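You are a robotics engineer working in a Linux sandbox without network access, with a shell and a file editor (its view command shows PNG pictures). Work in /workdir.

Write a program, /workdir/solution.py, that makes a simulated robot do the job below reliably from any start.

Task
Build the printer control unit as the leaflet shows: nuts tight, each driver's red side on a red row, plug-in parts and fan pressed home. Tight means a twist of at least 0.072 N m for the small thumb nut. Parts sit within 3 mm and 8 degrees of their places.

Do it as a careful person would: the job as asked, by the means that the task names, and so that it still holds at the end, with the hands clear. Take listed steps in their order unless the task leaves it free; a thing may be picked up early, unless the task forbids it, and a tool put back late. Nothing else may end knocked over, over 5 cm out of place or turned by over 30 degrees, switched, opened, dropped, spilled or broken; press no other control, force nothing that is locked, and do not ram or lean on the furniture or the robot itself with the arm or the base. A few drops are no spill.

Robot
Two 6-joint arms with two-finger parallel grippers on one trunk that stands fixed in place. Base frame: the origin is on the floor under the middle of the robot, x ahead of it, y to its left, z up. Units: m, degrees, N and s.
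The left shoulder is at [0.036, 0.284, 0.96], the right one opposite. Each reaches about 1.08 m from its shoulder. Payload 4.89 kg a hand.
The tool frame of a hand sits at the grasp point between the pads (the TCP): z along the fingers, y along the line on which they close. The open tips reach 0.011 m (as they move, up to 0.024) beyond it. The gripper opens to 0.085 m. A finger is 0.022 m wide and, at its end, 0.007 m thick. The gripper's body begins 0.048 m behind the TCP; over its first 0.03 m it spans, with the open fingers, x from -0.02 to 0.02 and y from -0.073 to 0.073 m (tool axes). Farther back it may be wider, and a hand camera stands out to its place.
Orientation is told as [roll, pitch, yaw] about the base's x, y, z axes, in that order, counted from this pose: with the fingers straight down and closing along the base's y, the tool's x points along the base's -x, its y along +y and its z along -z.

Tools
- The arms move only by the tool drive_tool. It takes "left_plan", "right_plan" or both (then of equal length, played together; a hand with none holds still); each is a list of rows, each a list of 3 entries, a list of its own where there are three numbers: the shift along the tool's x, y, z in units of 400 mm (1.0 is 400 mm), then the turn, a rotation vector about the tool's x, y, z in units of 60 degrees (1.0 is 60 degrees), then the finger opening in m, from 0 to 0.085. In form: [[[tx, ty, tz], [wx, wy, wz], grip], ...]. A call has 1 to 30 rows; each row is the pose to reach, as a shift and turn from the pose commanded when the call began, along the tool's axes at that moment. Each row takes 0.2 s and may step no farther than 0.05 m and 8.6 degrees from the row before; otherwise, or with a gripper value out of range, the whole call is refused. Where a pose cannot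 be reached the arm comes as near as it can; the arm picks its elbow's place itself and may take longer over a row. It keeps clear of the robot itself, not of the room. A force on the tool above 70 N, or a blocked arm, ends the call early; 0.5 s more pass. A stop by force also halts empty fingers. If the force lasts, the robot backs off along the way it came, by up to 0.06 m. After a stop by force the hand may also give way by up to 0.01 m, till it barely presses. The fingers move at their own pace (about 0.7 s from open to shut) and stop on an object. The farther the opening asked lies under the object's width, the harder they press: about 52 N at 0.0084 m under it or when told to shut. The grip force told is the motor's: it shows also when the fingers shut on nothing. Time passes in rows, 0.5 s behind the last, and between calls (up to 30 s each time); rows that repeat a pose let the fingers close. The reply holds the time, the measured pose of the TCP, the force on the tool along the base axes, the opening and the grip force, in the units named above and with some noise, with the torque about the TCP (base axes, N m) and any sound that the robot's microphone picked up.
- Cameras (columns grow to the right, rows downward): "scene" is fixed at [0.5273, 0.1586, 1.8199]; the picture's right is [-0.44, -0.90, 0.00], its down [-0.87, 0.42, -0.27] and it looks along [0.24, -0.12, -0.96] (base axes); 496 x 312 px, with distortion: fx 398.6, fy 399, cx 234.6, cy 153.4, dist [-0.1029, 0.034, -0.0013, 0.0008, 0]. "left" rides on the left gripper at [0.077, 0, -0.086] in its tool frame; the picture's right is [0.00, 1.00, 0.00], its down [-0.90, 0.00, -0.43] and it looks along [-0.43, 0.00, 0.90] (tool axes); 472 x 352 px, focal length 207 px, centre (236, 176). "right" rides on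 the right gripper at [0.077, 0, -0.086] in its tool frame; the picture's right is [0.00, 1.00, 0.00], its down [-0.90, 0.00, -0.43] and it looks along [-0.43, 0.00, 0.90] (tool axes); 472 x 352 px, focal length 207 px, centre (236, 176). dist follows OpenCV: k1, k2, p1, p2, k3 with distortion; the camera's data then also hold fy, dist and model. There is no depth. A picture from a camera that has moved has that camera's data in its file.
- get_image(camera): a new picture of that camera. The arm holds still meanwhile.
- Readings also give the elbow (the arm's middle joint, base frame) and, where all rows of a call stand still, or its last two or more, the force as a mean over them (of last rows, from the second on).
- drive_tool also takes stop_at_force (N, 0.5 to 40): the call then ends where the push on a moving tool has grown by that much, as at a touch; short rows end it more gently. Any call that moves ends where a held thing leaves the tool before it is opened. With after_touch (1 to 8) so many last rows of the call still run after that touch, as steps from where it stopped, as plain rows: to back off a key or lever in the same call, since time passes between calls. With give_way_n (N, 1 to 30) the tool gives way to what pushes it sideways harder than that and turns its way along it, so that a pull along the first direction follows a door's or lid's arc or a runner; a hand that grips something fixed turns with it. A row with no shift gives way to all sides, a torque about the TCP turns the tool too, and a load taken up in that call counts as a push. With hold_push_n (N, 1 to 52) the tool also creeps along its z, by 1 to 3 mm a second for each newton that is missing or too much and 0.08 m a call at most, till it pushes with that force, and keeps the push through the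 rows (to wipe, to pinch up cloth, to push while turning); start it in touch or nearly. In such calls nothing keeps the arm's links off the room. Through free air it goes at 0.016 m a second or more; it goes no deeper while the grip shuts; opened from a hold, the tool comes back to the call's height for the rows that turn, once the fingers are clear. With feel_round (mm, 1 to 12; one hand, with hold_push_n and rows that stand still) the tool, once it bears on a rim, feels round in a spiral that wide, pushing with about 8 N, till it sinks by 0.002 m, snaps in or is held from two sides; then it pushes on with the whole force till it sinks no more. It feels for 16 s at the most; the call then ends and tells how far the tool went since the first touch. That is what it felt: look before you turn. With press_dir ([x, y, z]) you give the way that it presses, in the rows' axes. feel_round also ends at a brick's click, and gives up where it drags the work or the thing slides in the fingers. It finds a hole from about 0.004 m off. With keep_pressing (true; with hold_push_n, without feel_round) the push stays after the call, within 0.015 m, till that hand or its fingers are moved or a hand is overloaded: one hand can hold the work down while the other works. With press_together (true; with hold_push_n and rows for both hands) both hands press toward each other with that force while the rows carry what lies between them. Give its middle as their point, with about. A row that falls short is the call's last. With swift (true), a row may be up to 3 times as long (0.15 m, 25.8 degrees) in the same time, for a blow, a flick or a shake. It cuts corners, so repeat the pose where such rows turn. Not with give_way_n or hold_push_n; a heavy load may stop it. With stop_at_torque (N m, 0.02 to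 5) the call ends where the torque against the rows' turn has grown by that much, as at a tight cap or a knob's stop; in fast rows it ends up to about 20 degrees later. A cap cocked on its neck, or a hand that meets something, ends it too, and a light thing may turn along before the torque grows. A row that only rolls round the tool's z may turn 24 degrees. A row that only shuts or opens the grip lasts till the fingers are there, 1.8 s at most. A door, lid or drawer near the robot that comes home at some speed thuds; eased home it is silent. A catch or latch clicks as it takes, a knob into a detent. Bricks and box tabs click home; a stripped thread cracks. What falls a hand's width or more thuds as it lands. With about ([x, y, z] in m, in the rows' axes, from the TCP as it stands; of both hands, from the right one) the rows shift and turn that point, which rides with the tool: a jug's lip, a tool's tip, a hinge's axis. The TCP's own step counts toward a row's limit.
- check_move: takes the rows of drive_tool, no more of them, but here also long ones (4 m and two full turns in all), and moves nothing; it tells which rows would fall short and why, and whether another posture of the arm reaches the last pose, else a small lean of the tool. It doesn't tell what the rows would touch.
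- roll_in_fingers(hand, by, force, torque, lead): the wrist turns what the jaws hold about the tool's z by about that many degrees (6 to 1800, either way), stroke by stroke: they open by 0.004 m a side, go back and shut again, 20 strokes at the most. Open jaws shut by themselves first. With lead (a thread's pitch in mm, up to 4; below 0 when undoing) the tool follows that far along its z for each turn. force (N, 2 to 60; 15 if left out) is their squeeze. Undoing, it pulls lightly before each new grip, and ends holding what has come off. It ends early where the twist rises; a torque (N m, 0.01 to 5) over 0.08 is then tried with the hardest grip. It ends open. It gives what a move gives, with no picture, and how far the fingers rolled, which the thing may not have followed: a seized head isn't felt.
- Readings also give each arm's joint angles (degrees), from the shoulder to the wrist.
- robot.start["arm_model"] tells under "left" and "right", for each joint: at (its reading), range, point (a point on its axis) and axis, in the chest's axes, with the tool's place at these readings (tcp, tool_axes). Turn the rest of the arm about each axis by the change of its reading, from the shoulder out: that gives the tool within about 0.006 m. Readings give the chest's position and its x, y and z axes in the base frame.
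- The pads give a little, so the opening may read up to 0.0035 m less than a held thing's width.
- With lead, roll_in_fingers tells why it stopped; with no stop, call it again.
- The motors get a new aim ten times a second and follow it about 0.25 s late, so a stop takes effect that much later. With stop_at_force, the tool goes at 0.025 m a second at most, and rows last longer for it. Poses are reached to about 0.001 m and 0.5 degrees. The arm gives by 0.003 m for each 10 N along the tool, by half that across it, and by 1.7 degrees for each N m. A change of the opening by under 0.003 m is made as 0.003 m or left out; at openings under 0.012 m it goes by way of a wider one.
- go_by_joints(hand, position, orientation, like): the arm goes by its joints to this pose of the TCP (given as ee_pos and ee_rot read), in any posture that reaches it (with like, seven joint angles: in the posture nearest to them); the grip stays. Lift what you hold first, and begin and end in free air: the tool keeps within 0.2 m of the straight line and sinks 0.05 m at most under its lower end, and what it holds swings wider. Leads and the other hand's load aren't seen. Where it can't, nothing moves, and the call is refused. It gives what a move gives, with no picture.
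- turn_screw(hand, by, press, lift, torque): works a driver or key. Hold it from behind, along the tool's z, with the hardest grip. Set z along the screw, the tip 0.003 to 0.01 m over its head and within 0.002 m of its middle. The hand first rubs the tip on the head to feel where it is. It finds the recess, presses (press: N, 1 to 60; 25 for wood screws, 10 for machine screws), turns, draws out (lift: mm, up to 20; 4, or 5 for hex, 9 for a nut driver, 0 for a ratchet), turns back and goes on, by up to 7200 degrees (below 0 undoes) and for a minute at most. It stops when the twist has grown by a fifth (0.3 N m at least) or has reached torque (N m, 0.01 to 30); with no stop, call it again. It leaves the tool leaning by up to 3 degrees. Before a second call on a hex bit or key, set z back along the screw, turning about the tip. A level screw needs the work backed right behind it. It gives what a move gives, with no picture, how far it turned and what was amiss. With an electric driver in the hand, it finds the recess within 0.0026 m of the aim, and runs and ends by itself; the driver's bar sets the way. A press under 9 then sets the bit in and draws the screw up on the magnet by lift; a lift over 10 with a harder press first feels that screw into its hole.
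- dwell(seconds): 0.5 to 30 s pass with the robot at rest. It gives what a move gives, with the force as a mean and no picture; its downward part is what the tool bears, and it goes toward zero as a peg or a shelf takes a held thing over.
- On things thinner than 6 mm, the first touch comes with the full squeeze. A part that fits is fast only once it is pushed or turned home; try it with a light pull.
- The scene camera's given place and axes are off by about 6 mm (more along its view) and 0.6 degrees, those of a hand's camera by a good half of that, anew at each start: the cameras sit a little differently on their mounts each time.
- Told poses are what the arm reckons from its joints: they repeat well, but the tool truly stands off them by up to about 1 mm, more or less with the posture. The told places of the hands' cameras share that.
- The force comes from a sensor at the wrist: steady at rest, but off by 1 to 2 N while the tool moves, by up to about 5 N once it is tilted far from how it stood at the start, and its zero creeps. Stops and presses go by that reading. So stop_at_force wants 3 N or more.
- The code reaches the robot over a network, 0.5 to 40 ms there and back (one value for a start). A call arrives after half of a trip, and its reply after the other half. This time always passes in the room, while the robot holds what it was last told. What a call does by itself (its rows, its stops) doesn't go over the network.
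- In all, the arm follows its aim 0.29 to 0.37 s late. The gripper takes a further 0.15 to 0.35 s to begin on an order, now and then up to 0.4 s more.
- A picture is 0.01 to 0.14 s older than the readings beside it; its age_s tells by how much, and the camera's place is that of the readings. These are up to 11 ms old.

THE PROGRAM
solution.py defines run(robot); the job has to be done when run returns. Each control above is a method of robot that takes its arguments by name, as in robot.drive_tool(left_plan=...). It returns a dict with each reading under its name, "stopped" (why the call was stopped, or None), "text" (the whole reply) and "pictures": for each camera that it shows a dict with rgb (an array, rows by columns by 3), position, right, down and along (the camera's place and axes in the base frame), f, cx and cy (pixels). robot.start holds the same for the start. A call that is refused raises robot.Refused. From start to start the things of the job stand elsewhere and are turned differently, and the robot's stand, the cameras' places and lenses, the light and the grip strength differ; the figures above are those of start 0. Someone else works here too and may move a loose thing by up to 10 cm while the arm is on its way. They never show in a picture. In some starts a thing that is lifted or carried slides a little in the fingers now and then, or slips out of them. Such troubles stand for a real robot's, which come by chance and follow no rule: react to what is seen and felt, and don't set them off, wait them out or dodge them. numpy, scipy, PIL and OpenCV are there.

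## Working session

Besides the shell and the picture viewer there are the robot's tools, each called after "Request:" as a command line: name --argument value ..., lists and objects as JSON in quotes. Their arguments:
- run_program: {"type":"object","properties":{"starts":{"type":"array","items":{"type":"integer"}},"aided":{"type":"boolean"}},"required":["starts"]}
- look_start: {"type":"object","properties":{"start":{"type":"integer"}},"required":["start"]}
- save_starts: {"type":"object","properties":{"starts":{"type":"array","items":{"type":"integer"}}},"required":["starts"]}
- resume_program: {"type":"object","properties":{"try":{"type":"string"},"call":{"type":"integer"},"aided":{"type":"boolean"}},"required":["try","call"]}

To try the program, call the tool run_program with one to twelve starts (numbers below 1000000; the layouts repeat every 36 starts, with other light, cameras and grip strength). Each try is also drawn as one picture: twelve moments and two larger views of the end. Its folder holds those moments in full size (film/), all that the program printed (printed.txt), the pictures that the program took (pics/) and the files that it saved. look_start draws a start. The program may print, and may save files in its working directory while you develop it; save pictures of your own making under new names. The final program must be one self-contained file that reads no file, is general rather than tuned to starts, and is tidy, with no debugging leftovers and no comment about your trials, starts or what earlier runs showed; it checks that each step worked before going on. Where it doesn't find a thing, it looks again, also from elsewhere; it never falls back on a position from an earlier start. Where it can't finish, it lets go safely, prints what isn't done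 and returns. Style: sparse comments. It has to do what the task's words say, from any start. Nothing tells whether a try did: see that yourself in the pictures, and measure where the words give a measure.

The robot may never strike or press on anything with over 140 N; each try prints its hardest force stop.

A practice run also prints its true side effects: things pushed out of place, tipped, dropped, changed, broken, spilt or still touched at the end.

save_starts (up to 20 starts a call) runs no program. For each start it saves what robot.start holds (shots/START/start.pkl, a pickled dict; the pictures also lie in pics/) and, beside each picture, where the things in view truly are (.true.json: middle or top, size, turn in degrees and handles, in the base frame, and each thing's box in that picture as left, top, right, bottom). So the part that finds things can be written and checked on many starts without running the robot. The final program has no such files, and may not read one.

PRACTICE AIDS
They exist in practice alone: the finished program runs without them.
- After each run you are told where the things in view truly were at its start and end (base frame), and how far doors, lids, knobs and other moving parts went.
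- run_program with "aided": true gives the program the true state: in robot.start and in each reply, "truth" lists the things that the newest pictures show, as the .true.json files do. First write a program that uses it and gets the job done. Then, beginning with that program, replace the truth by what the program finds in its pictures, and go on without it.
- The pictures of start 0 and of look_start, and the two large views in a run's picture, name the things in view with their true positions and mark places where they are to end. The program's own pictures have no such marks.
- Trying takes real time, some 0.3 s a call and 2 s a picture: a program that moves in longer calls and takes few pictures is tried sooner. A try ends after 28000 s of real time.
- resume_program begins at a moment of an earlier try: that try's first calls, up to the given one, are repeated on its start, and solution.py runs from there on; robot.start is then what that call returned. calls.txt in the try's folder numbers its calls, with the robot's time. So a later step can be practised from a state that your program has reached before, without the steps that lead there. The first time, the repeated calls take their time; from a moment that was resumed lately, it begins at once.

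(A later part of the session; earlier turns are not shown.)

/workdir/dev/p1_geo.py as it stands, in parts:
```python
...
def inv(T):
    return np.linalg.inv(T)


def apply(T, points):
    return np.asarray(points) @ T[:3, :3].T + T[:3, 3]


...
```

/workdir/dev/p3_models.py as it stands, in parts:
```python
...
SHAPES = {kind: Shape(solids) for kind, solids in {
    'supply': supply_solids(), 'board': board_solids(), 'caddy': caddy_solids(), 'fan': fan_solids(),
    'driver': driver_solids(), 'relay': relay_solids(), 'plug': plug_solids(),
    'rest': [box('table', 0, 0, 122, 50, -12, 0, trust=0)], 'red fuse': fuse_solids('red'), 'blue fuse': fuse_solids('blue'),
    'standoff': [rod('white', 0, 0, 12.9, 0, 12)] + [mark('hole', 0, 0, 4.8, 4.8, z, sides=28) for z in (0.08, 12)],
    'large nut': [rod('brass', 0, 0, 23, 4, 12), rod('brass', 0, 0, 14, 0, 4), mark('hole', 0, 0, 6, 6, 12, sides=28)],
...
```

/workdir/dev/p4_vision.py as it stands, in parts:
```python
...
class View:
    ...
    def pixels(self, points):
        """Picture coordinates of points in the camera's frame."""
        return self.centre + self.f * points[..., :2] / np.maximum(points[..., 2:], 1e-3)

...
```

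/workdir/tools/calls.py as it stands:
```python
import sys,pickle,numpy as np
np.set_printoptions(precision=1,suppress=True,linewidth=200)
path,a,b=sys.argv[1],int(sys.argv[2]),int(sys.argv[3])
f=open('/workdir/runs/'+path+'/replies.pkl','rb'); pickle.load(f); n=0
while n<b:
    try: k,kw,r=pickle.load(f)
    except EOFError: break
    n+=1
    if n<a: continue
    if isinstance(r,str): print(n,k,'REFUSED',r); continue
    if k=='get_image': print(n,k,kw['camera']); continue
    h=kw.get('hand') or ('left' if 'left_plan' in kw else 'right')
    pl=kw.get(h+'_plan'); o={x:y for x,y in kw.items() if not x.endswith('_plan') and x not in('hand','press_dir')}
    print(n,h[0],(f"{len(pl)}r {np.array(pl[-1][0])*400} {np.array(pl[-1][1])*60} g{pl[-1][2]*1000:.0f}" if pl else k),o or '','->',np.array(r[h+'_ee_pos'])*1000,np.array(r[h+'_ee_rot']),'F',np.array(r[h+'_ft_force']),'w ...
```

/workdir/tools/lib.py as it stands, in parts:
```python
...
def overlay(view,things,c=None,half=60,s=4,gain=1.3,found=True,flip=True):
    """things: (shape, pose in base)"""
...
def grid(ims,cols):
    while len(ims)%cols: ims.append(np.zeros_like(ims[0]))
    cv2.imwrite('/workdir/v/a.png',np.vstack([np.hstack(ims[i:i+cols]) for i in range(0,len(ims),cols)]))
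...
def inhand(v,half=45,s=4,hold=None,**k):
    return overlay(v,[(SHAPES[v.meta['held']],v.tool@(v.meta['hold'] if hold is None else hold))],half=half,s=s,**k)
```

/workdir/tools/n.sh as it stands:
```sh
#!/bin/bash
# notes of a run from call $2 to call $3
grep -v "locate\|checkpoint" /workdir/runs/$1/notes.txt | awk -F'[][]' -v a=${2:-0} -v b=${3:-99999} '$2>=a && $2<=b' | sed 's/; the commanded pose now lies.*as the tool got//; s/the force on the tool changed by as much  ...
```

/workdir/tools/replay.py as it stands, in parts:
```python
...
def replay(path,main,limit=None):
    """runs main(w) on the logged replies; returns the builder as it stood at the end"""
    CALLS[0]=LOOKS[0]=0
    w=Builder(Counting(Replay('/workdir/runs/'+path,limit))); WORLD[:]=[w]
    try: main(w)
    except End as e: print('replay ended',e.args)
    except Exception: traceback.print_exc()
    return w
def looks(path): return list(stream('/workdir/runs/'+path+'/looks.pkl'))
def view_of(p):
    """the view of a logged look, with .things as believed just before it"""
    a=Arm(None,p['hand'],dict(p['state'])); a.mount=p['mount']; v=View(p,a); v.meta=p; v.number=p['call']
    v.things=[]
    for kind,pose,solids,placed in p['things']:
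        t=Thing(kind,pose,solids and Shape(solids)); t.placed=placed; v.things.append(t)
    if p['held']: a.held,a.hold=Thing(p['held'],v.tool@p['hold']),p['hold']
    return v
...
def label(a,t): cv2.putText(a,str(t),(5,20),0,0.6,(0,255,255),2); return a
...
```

View /workdir/runs/022_start4/film.png

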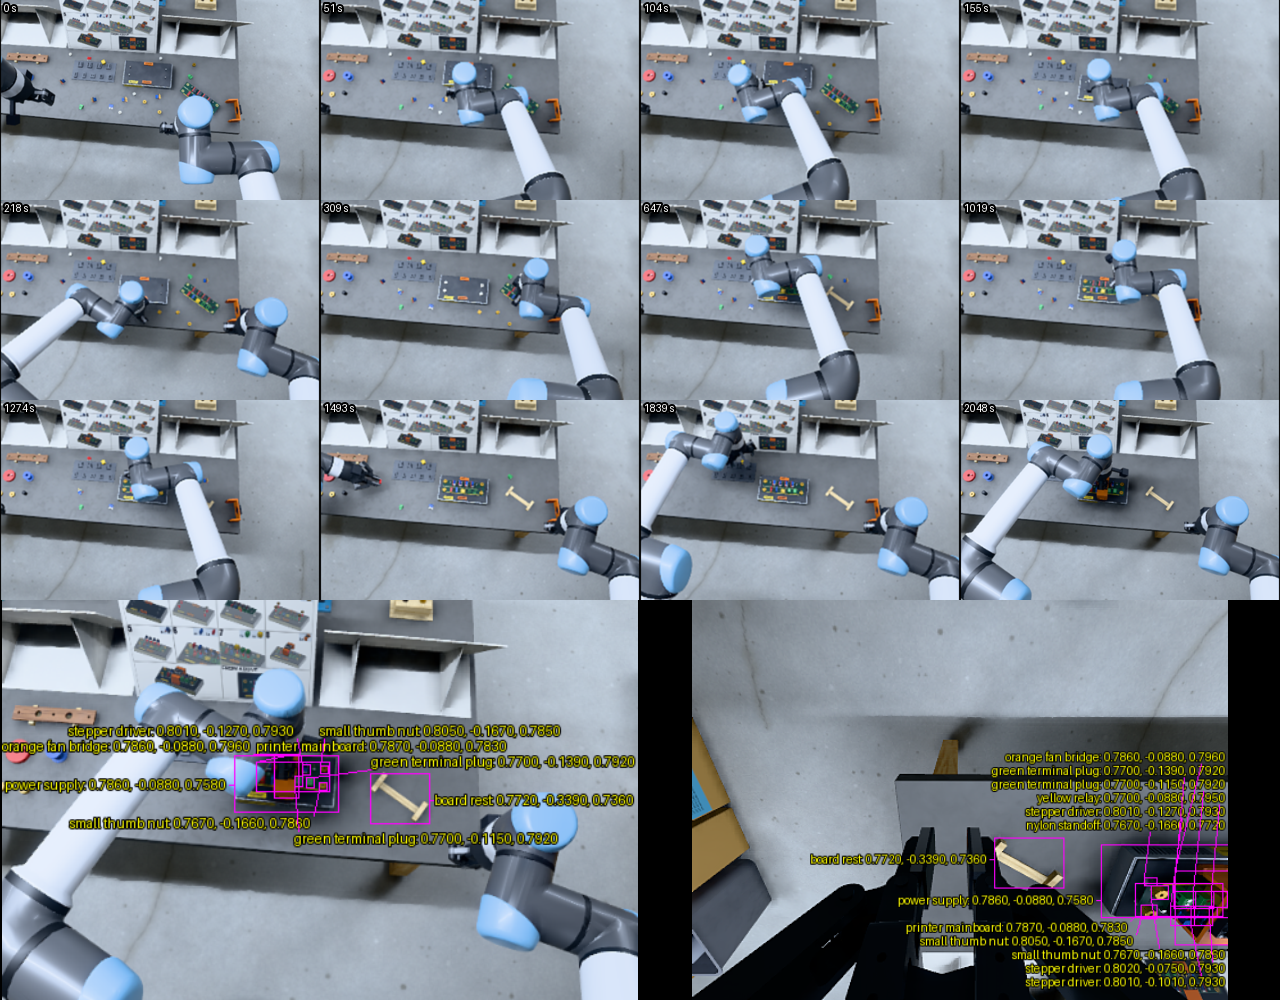

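```bash
cd /workdir && tools/n.sh 022_start4 176 282 140 | grep -v "descent\|grip width"; echo; tools/n.sh 022_start4 448 800 150
```

```text
[176] === slot 5 nut
[185] hold nut 35 q 0.71 0.71 6 moved [ 0.4  -0.1   0.02] [ 0.  0. -0.]
[187] hold nut 36 q 0.63 0.63 6 moved [ 0.08 -0.05 -0.06] [-0.  0. -0.]
[188] touch nut 0.0 rise 4.6 [0.5 0.4]
[191]    caught [-2.3  5.   0.3]
[194] rolled 360.0 None [-0.1  0.1  0. ]
[196] rolled 1050.0 None [-0.6  0.   0. ]
[198]    | roll_in_fingers the twist at the wrist rose to the torque asked for 
[198] rolled 752.0 the twist at the wrist rose to the torque asked for [0.2 0.3 0. ]
[201] probe nut -0.1
[202] === slot 6 nut
[211] hold nut 38 q 0.54 0.54 6 moved [0.22 0.01 0.15] [-0.  0. -0.]
[213] hold nut 39 q 0.59 0.59 6 moved [ 0.18 -0.03  0.04] [-0.  0. -0.]
[214] touch nut 0.0 rise 3.7 [0.  0.1]
[217]    caught [-1.7  3.2  0.9]
[220] rolled 360.0 None [ 0.1 -0.2  0. ]
[222] rolled 1050.0 None [-0.4 -0.4  0. ]
[224]    | roll_in_fingers the twist at the wrist rose to the torque asked for 
[224] rolled 767.0 the twist at the wrist rose to the torque asked for [-0.   0.5  0. ]
[227] probe nut -0.3
[228] === slot 7 nut
[237] hold nut 41 q 0.62 0.62 6 moved [ 0.08 -0.03  0.09] [-0.  0.  0.]
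[239] hold nut 42 q 0.62 0.62 6 moved [ 0.01 -0.02 -0.06] [ 0. -0.  0.]
[241] touch nut 0.0 rise 4.0 [0.6 0.2]
[244]    caught [-2.1  5.6  1.1]
[247] rolled 360.0 None [-0.9 -0.1  0. ]
[249] rolled 1050.0 None [ 0.6 -0.3  0. ]
[251]    | roll_in_fingers the force on the tool passed its limit at 81 N (the readings are from after the stop) 
[251] rolled 550.0 the force on the tool passed its limit at 81 N (the readings are from after the stop); the commanded pose is now the meas
[254] probe nut -0.3
[255] === slot 8 nut
[264] hold nut 44 q 0.48 0.48 6 moved [0.   0.04 0.03] [ 0.  0. -0.]
[266] hold nut 45 q 0.48 0.48 6 moved [-0.01  0.03  0.13] [0. 0. 0.]
[267] touch nut 0.0 rise 3.7 [0.2 0. ]
[270]    caught [-2.8  2.7  0.4]
[273] rolled 360.0 None [0.2 0.3 0. ]
[275] rolled 1050.0 None [-0.9  0.1  0. ]
[277]    | roll_in_fingers the twist at the wrist rose to the torque asked for 
[277] rolled 751.0 the twist at the wrist rose to the torque asked for [ 0.3 -0.3  0. ]
[280] probe nut -0.7
[281] === slot 9 driver

[448] === slot 13 red fuse
[454] descent red fuse move lowest True touched True early 1.5 [-0.7  0.6  1.7]
[456] grip width 0.0 of 19.2
[458] SETBACK red fuse Setback('the fingers did not get hold of it') take
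[464] descent red fuse move lowest True touched True early -2.0 [-0.8  1.   1.4]
[466] grip width 19.1 of 19.2
[477] descent red fuse pass lowest True touched True early -1.4 [-0.6  1.1  1.4]
[479] grip width 18.2 of 18.3
[482] hold red fuse 65 q 0.39 0.55 6 moved [-0.44 -0.05 -0.28] [-0.   8.3  0. ]
[486] handover touched False early 0.0 width 5.6 of 5.2 [-1.1 -1.5 -0.7] [ 1.   4.3 -2.4]
[491] hold red fuse 66 q 0.12 0.29 46 moved [ 4.34 -0.06  8.94] [ 0.   0.5 -0.1]
[493] hold red fuse 67 q 0.04 0.31 46 moved [ 4.06 -0.    6.06] [ 0.   8.1 -0. ]
[495] hold red fuse 68 q 0.34 0.34 6 moved [-0.07 -0.04 -0.07] [ 0.1  0.1 -0.1]
[499] touch red fuse 2.2 rise -1.0 [ 0.3 -0.5]
[502] hold red fuse 69 q 0.22 0.22 6 moved [ 0.15 -0.    0.04] [-0.   0.1 -0. ]
[504] hold red fuse 70 q 0.38 0.38 6 moved [-0.    0.02  0.02] [-0.  -0.1  0. ]
[508] touch red fuse 2.2 rise -1.8 [ 0.  -0.1]
[511] hold red fuse 71 q 0.27 0.27 6 moved [ 0.05 -0.05 -0.06] [ 0.1  0.2 -0.1]
[513] hold red fuse 72 q 0.35 0.35 6 moved [-0.02  0.    0.01] [ 0.  -0.1  0. ]
[517] touch red fuse 2.2 rise -1.4 [0.3 0.2]
[518] SETBACK red fuse Setback('it does not go in') insert
[528] descent red fuse pass lowest True touched True early -1.6 [-0.1 -0.5  1.6]
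[530] grip width 18.2 of 18.3
[533] hold red fuse 74 q 0.61 0.61 6 moved [-0.17  0.    0.1 ] [ 0.   1.4 -0. ]
[537] handover touched False early 0.6 width 5.3 of 5.2 [ 0.4  1.8 -3.1] [-1.4  0.7  1.1]
[542] hold red fuse 75 q 0.27 0.27 6 moved [-0.1  -0.   -0.02] [ 0.  -0.1 -0. ]
[544] hold red fuse 76 q 0.3 0.3 6 moved [ 0.04 -0.    0.03] [ 0. -0. -0.]
[547] touch red fuse 2.2 rise 7.2 [-0.1  0.2]
[551] touch red fuse 0.0 rise 5.2 [-0.3  0. ]
[552]    |  ['heard: snap']
[552]    press 25 [-11.    4.9  25.1] 1 820.6
[553]   pushed: rise -0.2 [-5.   1.5  3.3]
[558] probe red fuse 0.4
[559]    press 25 [-6.1  4.5 24.3] 0 823.9
[560]    press 50 [-8.6  4.9 49.4] 0 823.7
[562] pressed -0.0 [-0.2  1.3  1.5]
[563] === slot 14 blue fuse
[568] descent blue fuse pass lowest True touched True early -1.3 [-0.2  0.9  1.2]
[570] grip width 18.2 of 18.3
[573] hold blue fuse 78 q 0.67 0.67 6 moved [-0.44 -0.06 -0.06] [0.  0.8 0. ]
[577] handover touched False early 0.5 width 5.3 of 5.2 [-0.8  0.4  0.9] [ 0.6  1.3 -2. ]
[582] hold blue fuse 79 q 0.21 0.21 6 moved [-0.02 -0.   -0.01] [ 0. -0. -0.]
[584] hold blue fuse 80 q 0.06 0.06 46 moved [ 0.01 -0.    0.  ] [ 0.  0. -0.]
[586] touch blue fuse -2.2 rise 6.9 [-0.1  0.2]
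[589] touch blue fuse 0.0 rise 5.4 [-0.1 -0. ]
[590]    |  ['heard: snap']
[590]    press 25 [-3.7 -5.1 25.8] 1 819.2
[591]   pushed: rise -0.5 [ 3.2 -1.8  1.4]
[596] probe blue fuse 0.0
[597]    press 25 [-5.6 -3.1 25.7] 0 823.6
[598]    press 50 [-8.9 -5.4 49.8] 0 823.5
[600] pressed 0.1 [ 0.6 -0.5  1.5]
[601] === slot 15 plug
[607] descent plug pass lowest True touched True early -1.3 [-0.5  0.5  1.5]
[609] grip width 15.8 of 15.9
[612] hold plug 82 q 0.42 0.42 6 moved [-0.91 -0.03 -0.32] [-0.   0.6  0. ]
[616] handover touched False early -0.3 width 12.5 of 12.1 [-0.9  1.4  1.1] [ 0.9  1.3 -2.7]
[621] hold plug 83 q 0.39 0.39 6 moved [-0.12 -0.01  0.03] [ 0.  -0.1 -0. ]
[623] hold plug 84 q 0.4 0.4 6 moved [-0.06 -0.01  0.08] [ 0.  -0.4 -0. ]
[625] touch plug 2.2 rise 7.3 [-0.2 -0.1]
[628] touch plug 0.0 rise 5.2 [-0.1  0.2]
[629]    |  ['heard: snap']
[629]    press 25 [-7.9 -3.1 26.4] 1 819.3
[630]   pushed: rise 0.0 [3.  0.3 0.4]
[635] probe plug 0.6
[636]    press 25 [-7.2 -2.7 25.2] 0 825.4
[637]    press 50 [-10.5  -4.5  49.9] 0 825.2
[638] pressed -0.0 [-1.4 -0.5  4.4]
[639] === slot 16 plug
[644] descent plug pass lowest True touched True early -1.7 [ 0.3 -0.1  0.3]
[646] grip width 15.8 of 15.9
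[650] hold plug 86 q 0.52 0.52 6 moved [ 0.01 -0.02  0.16] [-0.   1.7  0. ]
[654] handover touched False early 0.6 width 15.8 of 15.9 [ 0.7  1.9 -3.2] [0.1 0.9 1.2]
[659] hold plug 87 q 0.65 0.65 6 moved [0.39 0.08 0.1 ] [-0.1 -0.6  0.1]
[661] hold plug 88 q 0.7 0.7 6 moved [ 0.04  0.07 -0.07] [-0.1  0.5  0.1]
[664] touch plug 2.2 rise 6.6 [0.3 0.1]
[668] touch plug 0.0 rise 5.7 [ 0.2 -0.1]
[669]    |  ['heard: snap']
[669]    press 25 [-5.1  4.5 26. ] 1 821.0
[670]   pushed: rise -0.0 [-1.4  1.7  3.4]
[675] probe plug -0.5
[676]    press 25 [-4.8  4.1 25.6] 0 825.8
[677]    press 50 [-7.4  5.5 49.3] 0 825.6
[679] pressed -0.5 [-0.4  1.2  1.7]
[680] === slot 17 relay
[685] descent relay move lowest False touched False early 0.0 [-0.6  1.3  0.9]
[686] grip width 15.8 of 16.2
[698] descent relay pass lowest True touched True early -1.0 [-0.4  0.9  1.2]
[700] grip width 15.8 of 16.2
[703] hold relay 91 q 0.65 0.65 6 moved [-0.3  -0.03 -0.24] [-0.1  1.   0. ]
[707] handover touched False early 0.1 width 15.2 of 14.8 [-1.   1.5  1.3] [ 1.6  0.  -3.1]
[712] hold relay 92 q 0.75 0.75 6 moved [-0.21 -0.03  0.22] [ 0.  -1.5 -0. ]
[714] hold relay 93 q 0.77 0.77 6 moved [-0.13 -0.04 -0.03] [ 0.1  0.1 -0. ]
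[716] touch relay 2.2 rise 6.9 [-0.3 -0.1]
[719] touch relay 0.0 rise 6.7 [-0.8 -0.4]
[720]    |  ['the right tool went since the first touch: [-0.0004, -0.0001, -0.0009]']
[721]   felt: rise 5.6
[722]    press 25 [-5.1  0.7 24.1] 0 827.8
[723]    |  ['heard: snap']
[723]    press 50 [-12.8  -2.4  50.2] 1 820.3
[724]   pushed: rise -2.0 [-2.8  4.8  3. ]
[729] probe relay 0.5
[730]    press 25 [-7.  -2.5 25.9] 0 831.7
[731]    press 50 [-10.   -4.1  50.3] 0 831.6
[732] pressed 0.4 [-0.2 -0.2  3.1]
[733] === slot 18 fan
[739] descent fan pass lowest False touched False early -0.2 [0.  0.2 0.1]
[740] grip width 5.9 of 5.5
[744] hold fan 95 q 0.67 0.67 6 moved [-0.21  0.1   0.03] [-0.1 -0.  -0.2]
[748] handover touched False early 0.2 width 39.9 of 40.0 [ 0.1  1.3 -3.7] [-0.6  0.7  0.7]
[753] hold fan 96 q 0.77 0.77 6 moved [-0.69 -0.04  0.14] [ 0.1 -0.4  0.1]
[755] hold fan 97 q 0.83 0.83 6 moved [-0.   -0.    0.04] [-0. -0. -0.]
[759] touch fan 2.2 rise 3.9 [-0.  -0.8]
[762] touch fan 0.0 rise 7.5 [ 0.5 -0. ]
[763]    |  ['the left tool went since the first touch: [0.0007, 0.0, 0.0001]']
[764]   felt: rise 3.8
[765]    press 25 [-6.6  0.7 23.1] 0 839.3
[766]    |  ['heard: snap']
[766]    press 50 [-13.6   4.9  49.8] 1 838.1
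[768]   pushed: rise 2.5 [-8.1  0.4  2.7]
[773] probe fan -0.6
[774]    press 25 [-5.9  4.1 24.4] 0 847.9
[775]    press 50 [-7.8  4.4 50.1] 0 847.8
[777] pressed -0.7 [-1.1  1.2  3. ]
[778] memory MB 372 cpu 58
```

```bash
cd /workdir && python3 tools/calls.py 022_start4 245 254 | cut -c1-230; tools/n.sh 022_start30 460 726 130 | grep -v "press \|descent"
```

```text
245 r 1r [-0.  0.  0.] [-0.  0. -0.] g22  -> [ 766.9 -166.7  814. ] [ 0.3  0.2 14.2] F [ 0.3  0.8 -0.3] w22.1 t 747.8  
246 r 1r [0. 0. 0.] [-0.  0. -0.] g22  -> [ 766.9 -166.6  814. ] [ 0.3  0.2 14.2] F [ 0.4  0.6 -0.1] w22.1 t 748.6  
247 r roll_in_fingers {'by': 360, 'force': 15, 'torque': 0.13, 'lead': 0.7} -> [ 766.4 -166.5  813.5] [ 0.   0.4 14.4] F [ 0.4 -0.5  0. ] w24.1 t 777.7  
248 r 2r [-0.  0.  1.] [-0.  -0.4 -0. ] g25 {'stop_at_force': 6} -> [ 766.5 -166.5  812.7] [-0.1 -0.1 14.4] F [0.1 0.1 0.1] w24.1 t 778.8  
249 r roll_in_fingers {'by': 1050, 'force': 15, 'torque': 0.13, 'lead': 0.1} -> [ 767.  -166.8  812. ] [  -0.4    0.  -135.2] F [ 0.2  0.  -0.3] w24.1 t 844.2  
250 r 2r [ 0.  -0.  -0.5] [-0.4 -0.  -0. ] g25 {'stop_at_force': 6} -> [ 767.  -166.8  812. ] [  -0.4    0.  -135.2] F [ 0.1 -0.2  0. ] w24.1 t 845.2  
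251 r roll_in_fingers {'by': 1050, 'force': 15, 'torque': 0.13, 'lead': 0.1} -> [ 767.1 -166.4  816.5] [ 0.5  0.3 35. ] F [ 0.6  0.2 -0.1] w0.0 t 892.7 the force on the tool pas 
252 r 2r [  0.1   0.1 -11.8] [ 0.  0. -0.] g0  -> [ 767.  -166.2  829.1] [ 0.5  0.3 35. ] F [-0.2 -0.2 -0.7] w0.0 t 893.7  
253 r 5r [-0.  -0.2  0.8] [ 0.5 -0.3 -0. ] g0  -> [ 766.8 -166.2  828.1] [ 0.2 -0.1 35. ] F [0.1 0.1 0.2] w0.0 t 895.4  
254 r 7r [-0.1 -0.4 15.3] [0.2 0.1 0. ] g0 {'stop_at_force': 4} -> [ 767.4 -167.   815.5] [-0.2  0.1 35. ] F [0.9 0.5 0.6] w0.0 t 897.3 stopped in row 7 (right h 
[460] === slot 13 red fuse
[468] grip width 18.0 of 18.3
[471] hold red fuse 64 q 0.38 0.57 6 moved [-0.5   0.   -0.42] [-0.  -8.5  0. ]
[471] SETBACK red fuse Setback('it has slid too far into the fingers to be passed on') hand_over
[485] grip width 18.0 of 18.3
[488] hold red fuse 66 q 0.39 0.53 6 moved [-0.21  0.   -0.35] [-0.  -8.8  0. ]
[488] SETBACK red fuse Setback('it has slid too far into the fingers to be passed on') hand_over
[502] grip width 18.0 of 18.3
[505] hold red fuse 68 q 0.33 0.58 6 moved [0.53 0.01 0.23] [ 0.   6.8 -0. ]
[509] handover touched False early 0.3 width 5.6 of 5.2 [ 0.8  0.5 -0.3] [1.5 1.8 4.7]
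[514] hold red fuse 69 q 0.04 0.04 46 moved [ 0.15 -0.01  0.04] [ 0.   0.1 -0. ]
[516] hold red fuse 70 q 0.11 0.11 46 moved [ 0.56 -0.    0.21] [0.  0.2 0. ]
[518] touch red fuse 2.2 rise 8.0 [ 0.  -0.1]
[521] touch red fuse 0.0 rise 5.0 [-0.1 -0.2]
[523]    |  ['heard: snap']
[525]   pushed: rise -7.7 [-1.5 -6.2  2.6]
[530] probe red fuse 0.6
[534] pressed 0.5 [-0.3  0.1  1.6]
[535] === slot 14 blue fuse
[543] grip width 19.2 of 19.3
[556] grip width 18.0 of 18.3
[559] hold blue fuse 73 q 0.65 0.65 6 moved [0.42 0.   0.04] [-0.1 -0.6  0.1]
[559] SETBACK blue fuse Setback('it has slid too far into the fingers to be passed on') hand_over
[572] grip width 18.0 of 18.3
[575] hold blue fuse 75 q 0.78 0.78 6 moved [ 0.16 -0.04 -0.08] [-0.  -1.1  0.1]
[579] handover touched False early -0.2 width 5.6 of 5.2 [-0.1  2.   0.9] [1.8 0.4 2.3]
[584] hold blue fuse 76 q 0.04 0.04 46 moved [0. 0. 0.] [-0.  0.  0.]
[586] hold blue fuse 77 q 0.01 0.32 46 moved [ 5.12 -0.    9.43] [-0.  9.  0.]
[588] hold blue fuse 78 q 0.09 0.36 46 moved [ 3.98 -0.    9.  ] [ 0. -8. -0.]
[590] hold blue fuse 79 q 0.39 0.39 6 moved [-0.51  0.05 -0.12] [-0.1 -0.6  0. ]
[592] hold blue fuse 80 q 0.39 0.39 6 moved [-0.05 -0.01 -0.04] [ 0. -0. -0.]
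[592] SETBACK blue fuse Setback('it does not keep still in the fingers') aim
[606] grip width 18.0 of 18.3
[609] hold blue fuse 83 q 0.39 0.39 6 moved [-0.43  0.01 -0.2 ] [ 0.  -0.9 -0. ]
[613] handover touched False early 0.1 width 5.6 of 5.2 [ 1.9 -0.8  1.3] [-0.6  3.8  2. ]
[618] hold blue fuse 84 q 0.11 0.11 46 moved [0.18 0.01 0.05] [-0.   0.1  0. ]
[620] hold blue fuse 85 q 0.09 0.3 46 moved [ 5.33 -0.    9.46] [ 0.   9.4 -0. ]
[622] hold blue fuse 86 q 0.12 0.3 46 moved [ 0.35 -0.01  9.14] [0.  0.7 0. ]
[624] hold blue fuse 87 q 0.25 0.25 6 moved [-0.01 -0.01 -0.  ] [ 0. -0.  0.]
[628] touch blue fuse -2.2 rise -1.7 [ 0.2 -0.3]
[631] hold blue fuse 88 q 0.21 0.21 6 moved [ 0.04 -0.    0.01] [-0.   0.1  0. ]
[633] hold blue fuse 89 q 0.32 0.32 6 moved [ 0.3  -0.04  0.09] [ 0.1  0.4 -0.1]
[637] touch blue fuse -2.2 rise -1.4 [ 0.1 -0.5]
[640] hold blue fuse 90 q 0.2 0.2 46 moved [-0.01 -0.02  0.01] [ 0. -0. -0.]
[642] hold blue fuse 91 q 0.31 0.31 6 moved [-0.01 -0.03  0.  ] [ 0.1 -0.  -0. ]
[645] touch blue fuse -2.2 rise -1.2 [ 0.4 -0.5]
[646] SETBACK blue fuse Setback('it does not go in') insert
[657] grip width 18.0 of 18.3
[660] hold blue fuse 93 q 0.59 0.59 6 moved [-0.12 -0.04 -0.12] [ 0. -1.  0.]
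[664] handover touched False early -0.3 width 5.6 of 5.2 [0.6 1.1 0.4] [1.3 1.3 3.7]
[669] hold blue fuse 94 q 0.01 0.01 46 moved [0. 0. 0.] [0. 0. 0.]
[671] hold blue fuse 95 q 0.01 0.27 46 moved [ 5.   -0.    9.37] [0. 9. 0.]
[673] hold blue fuse 96 q 0.17 0.4 46 moved [ 4.2  -0.03  3.04] [ 0.   8.4 -0.1]
[675] hold blue fuse 97 q 0.45 0.45 6 moved [0.12 0.09 0.11] [-0.1 -0.1  0.2]
[677] hold blue fuse 98 q 0.45 0.45 6 moved [-0.1   0.05  0.  ] [-0.1 -0.2  0.1]
[677] SETBACK blue fuse Setback('it does not keep still in the fingers') aim
[689] grip width 18.0 of 18.3
[692] hold blue fuse 100 q 0.38 0.38 6 moved [0.15 0.02 0.11] [-0.   0.5 -0. ]
[697] handover touched False early 0.5 width 5.3 of 5.2 [ 1.6  0.8 -0.2] [0.4 2.1 2.6]
[703] hold blue fuse 101 q 0.19 0.19 46 moved [ 0.04  0.04 -0.01] [0. 0. 0.]
[705] hold blue fuse 102 q 0.17 0.17 46 moved [0.02 0.   0.01] [ 0. -0. -0.]
[709] touch blue fuse -2.2 rise 7.0 [-0.2 -0.1]
[714] touch blue fuse 0.0 rise 5.1 [-0.3  0.8]
[715]    |  ['heard: snap']
[716]   pushed: rise -0.5 [ 1.  -1.   2.1]
[721] probe blue fuse 0.1
[725] pressed 0.3 [1.6 1.  1.9]
[726] === slot 15 plug
```

```bash
cd /workdir && python3 - <<'E'
exec(open('tools/replay.py').read())
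ims=[]
for run,calls in (('022_start4',(482,491,493,542)),('022_start30',(471,514,516,584,586,703))):
    for p in looks(run):
        if p['call'] in calls:
            v=view_of(p); a=inhand(v,half=40,s=4,found=False); b=overlay(v,[],c=v.pixels(apply(inv(v.pose)@v.tool@p['hold'],SHAPES[p['held']].centre)),half=40,s=4)
            ims+= [label(np.vstack([a,b]),p['call'])]
grid(ims,5)
E
```

```text
(no output)
```

View /workdir/v/a.png

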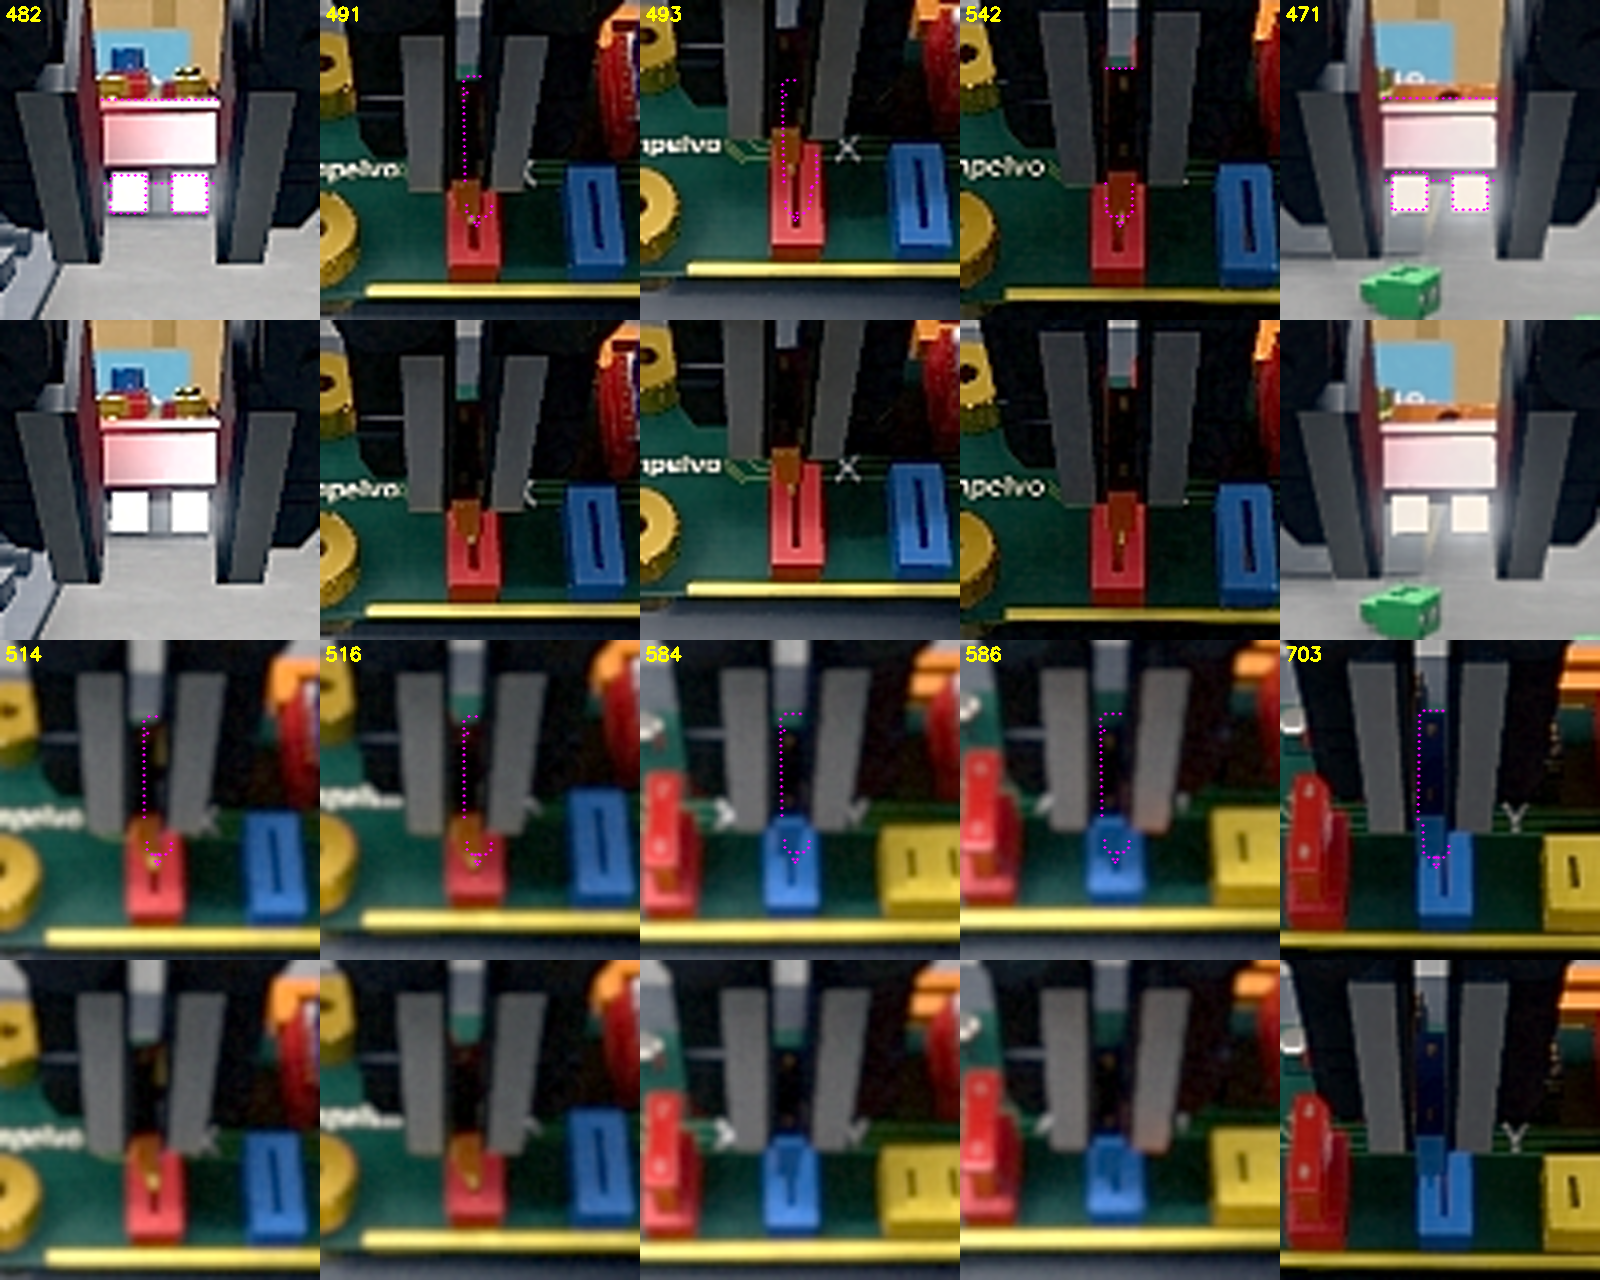

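```bash
cd /workdir && for s in 18 23; do echo "#### $s"; grep -n "SETBACK\|=== slot\|lost\|gone\|FLIP\|held fast" runs/022_start$s/notes.txt | cut -d: -f2- | cut -c1-130 | tr '\n' ';' | sed 's/=== slot //g; s/SETBACK//g; s/Setback//g'; echo; done; tools/n.sh 022_start18 420 700 130 | grep -v "press " | head -70
```

```text
#### 18
[26] 0 standoff;[33]  standoff ('it slipped from the fingers') check_grip;[35] lost standoff;[51] 1 standoff;[65] 2 standoff;[79] 3 standoff;[93] 4 board;[108] 5 nut;[135] 6 nut;[143]  nut ('the fingers did not get hold of it') take;[169] 7 nut;[210] 8 nut;[249] 9 driver;[260]  driver ('it has slid too far into the fingers to be passed on') hand_over;[277]  driver ('it has slid too far into the fingers to be passed on') hand_over;[323] 10 driver;[363] 11 driver;[407] 12 driver;[450] 13 red fuse;[459]  red fuse ('the left arm did not arrive: None') travel;[490]  red fuse ('the right arm did not arrive: None') travel;[509]  red fuse ('the left arm did not arrive: None') travel;[518]  red fuse ('the fingers did not get hold of it') take;[527]  red fuse ('the fingers did not get hold of it') take;[536]  red fuse ('the fingers did not get hold of it') take;[537] 14 blue fuse;[605]  blue fuse ('it could not be made out well enough') pick;[683]  blue fuse ('it could not be made out well enough') pick;
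#### 23
[49] 0 standoff;[76]  standoff Moved('the supply is not where it was') sight;[112] gone standoff;[135] 1 standoff;[149] 2 standoff;[163] 3 standoff;[180] 4 board;[211] 5 nut;[237] 6 nut;[263] 7 nut;[289] 8 nut;[318] 9 driver;[357] 10 driver;[395] 11 driver;[437] 12 driver;[491] 13 red fuse;[556]  red fuse ('it is not home') fill;[560]  red fuse Missing('it is not to be seen') pick;[578]  red fuse ('it is stuck') lift;[621]  red fuse ('it has slid too far into the fingers to be passed on') hand_over;[638]  red fuse ('it has slid too far into the fingers to be passed on') hand_over;[672]  red fuse ('it does not keep still in the fingers') aim;[678] 14 blue fuse;[721] 15 plug;[762] 16 plug;[820] 17 relay;[897]  relay ('it is not home') fill;[911] gone relay;[921] gone relay;[942]  relay Missing('it is not to be seen') pick;[948] gone relay;[966]  relay Missing('it is not to be seen') pick;[982] gone relay;[1070]  relay ('it does not go in') insert;[1122] 18 fan;
[422] handover touched False early -0.3 width 9.1 of 9.4 [1.3 0.1 0.7] [-0.5  0.7  1.4]
[428] hold driver 63 q 0.6 0.77 6 moved [-0.47  0.01  3.04] [-0.  -0.6  0. ]
[430] hold driver 64 q 0.67 0.67 6 moved [-0.06  0.01  0.07] [-0.  -0.1  0. ]
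[434] touch driver -2.2 rise 5.0 [0.1 1.2]
[438] touch driver 0.0 rise 5.1 [-0.8 -0.3]
[440]    |  ['heard: snap']
[441]   pushed: rise -5.6 [-1.4 -0.3  2.9]
[446] probe driver 0.1
[449] pressed 0.0 [0.5 0.1 3.4]
[450] === slot 13 red fuse
[456] descent red fuse set lowest False touched False early -0.4 [-0.9 -0.6  0.5]
[457] grip width 5.6 of 5.2
[457] brace None
[459] SETBACK red fuse Setback('the left arm did not arrive: None') travel
[490] SETBACK red fuse Setback('the right arm did not arrive: None') travel
[509] SETBACK red fuse Setback('the left arm did not arrive: None') travel
[515] descent red fuse move lowest True touched True early 15.4 [-0.6 -0.8  2. ]
[516] grip width 35.2 of 21.4
[518] SETBACK red fuse Setback('the fingers did not get hold of it') take
[524] descent red fuse move lowest True touched True early 19.0 [-1.1 -0.9  1.7]
[525] grip width 34.7 of 21.4
[527] SETBACK red fuse Setback('the fingers did not get hold of it') take
[533] descent red fuse move lowest True touched True early 19.3 [-0.8 -0.8  1.5]
[534] grip width 35.2 of 21.5
[536] SETBACK red fuse Setback('the fingers did not get hold of it') take
[537] === slot 14 blue fuse
[542] draw out blue fuse True [-0.3223  0.5244  3.5633] [-30.  -0.  -0.] [ 0.2008 -0.0538 -0.9781]
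[551] draw out blue fuse True [-1.4327 -0.1204  3.676 ] [-30.  -0.  -0.] [ 0.2008 -0.0538 -0.9781]
[556] draw out blue fuse True [-2.0457 -0.2703  4.562 ] [-30.  -0.  -0.] [ 0.4067  0.     -0.9135]
[563] draw out blue fuse True [-2.5033 -0.0604  4.7775] [-30.  -0.  -0.] [ 0.4067  0.     -0.9135]
[574] draw out blue fuse True [-2.7387 -0.1786  5.6867] [-30.  -0.  -0.] [ 0.4067  0.     -0.9135]
[581] draw out blue fuse True [-2.5385 -0.2909  4.5401] [-30.  -0.  -0.] [ 0.4067  0.     -0.9135]
[586] draw out blue fuse True [-2.424  -0.4239  4.9598] [-30.  -0.  -0.] [ 0.4067  0.     -0.9135]
[593] draw out blue fuse True [-3.3964  0.1691  5.0231] [-30.  -0.  -0.] [ 0.4067  0.     -0.9135]
[602] draw out blue fuse True [-2.3223  0.2743  5.8807] [-30.  -0.  -0.] [ 0.4067  0.     -0.9135]
[605] SETBACK blue fuse Setback('it could not be made out well enough') pick
[608] draw out blue fuse True [-2.4194  0.0017  4.9624] [-55.  -0.  -0.] [ 0.4067  0.     -0.9135]
[617] draw out blue fuse True [-2.1063  0.2877  5.2198] [-55.  -0.  -0.] [ 0.4067  0.     -0.9135]
[622] draw out blue fuse True [-2.1866  0.1393  5.1068] [-30.  -0.  -0.] [ 0.4067  0.     -0.9135]
[633] draw out blue fuse True [-2.9095 -0.6083  5.1111] [-55.  -0.  -0.] [ 0.4067  0.     -0.9135]
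[640] draw out blue fuse True [-2.3945 -0.6117  4.4021] [-55.  -0.  -0.] [ 0.4067  0.     -0.9135]
[645] draw out blue fuse True [-2.7321 -0.2103  4.4635] [-55.  -0.  -0.] [ 0.4067  0.     -0.9135]
[652] draw out blue fuse True [-2.2735 -0.5429  4.4164] [-55.  -0.  -0.] [ 0.4067  0.     -0.9135]
[663] draw out blue fuse True [-1.6672  0.148   5.0232] [-80.  -0.  -0.] [ 0.4067  0.     -0.9135]
[670] draw out blue fuse True [-2.0287  0.1267  4.9732] [-80.  -0.  -0.] [ 0.4067  0.     -0.9135]
[679] draw out blue fuse True [-2.8509 -0.0653  4.6222] [-80.  -0.  -0.] [ 0.4067  0.     -0.9135]
[683] SETBACK blue fuse Setback('it could not be made out well enough') pick
[683] memory MB 375 cpu 283
```

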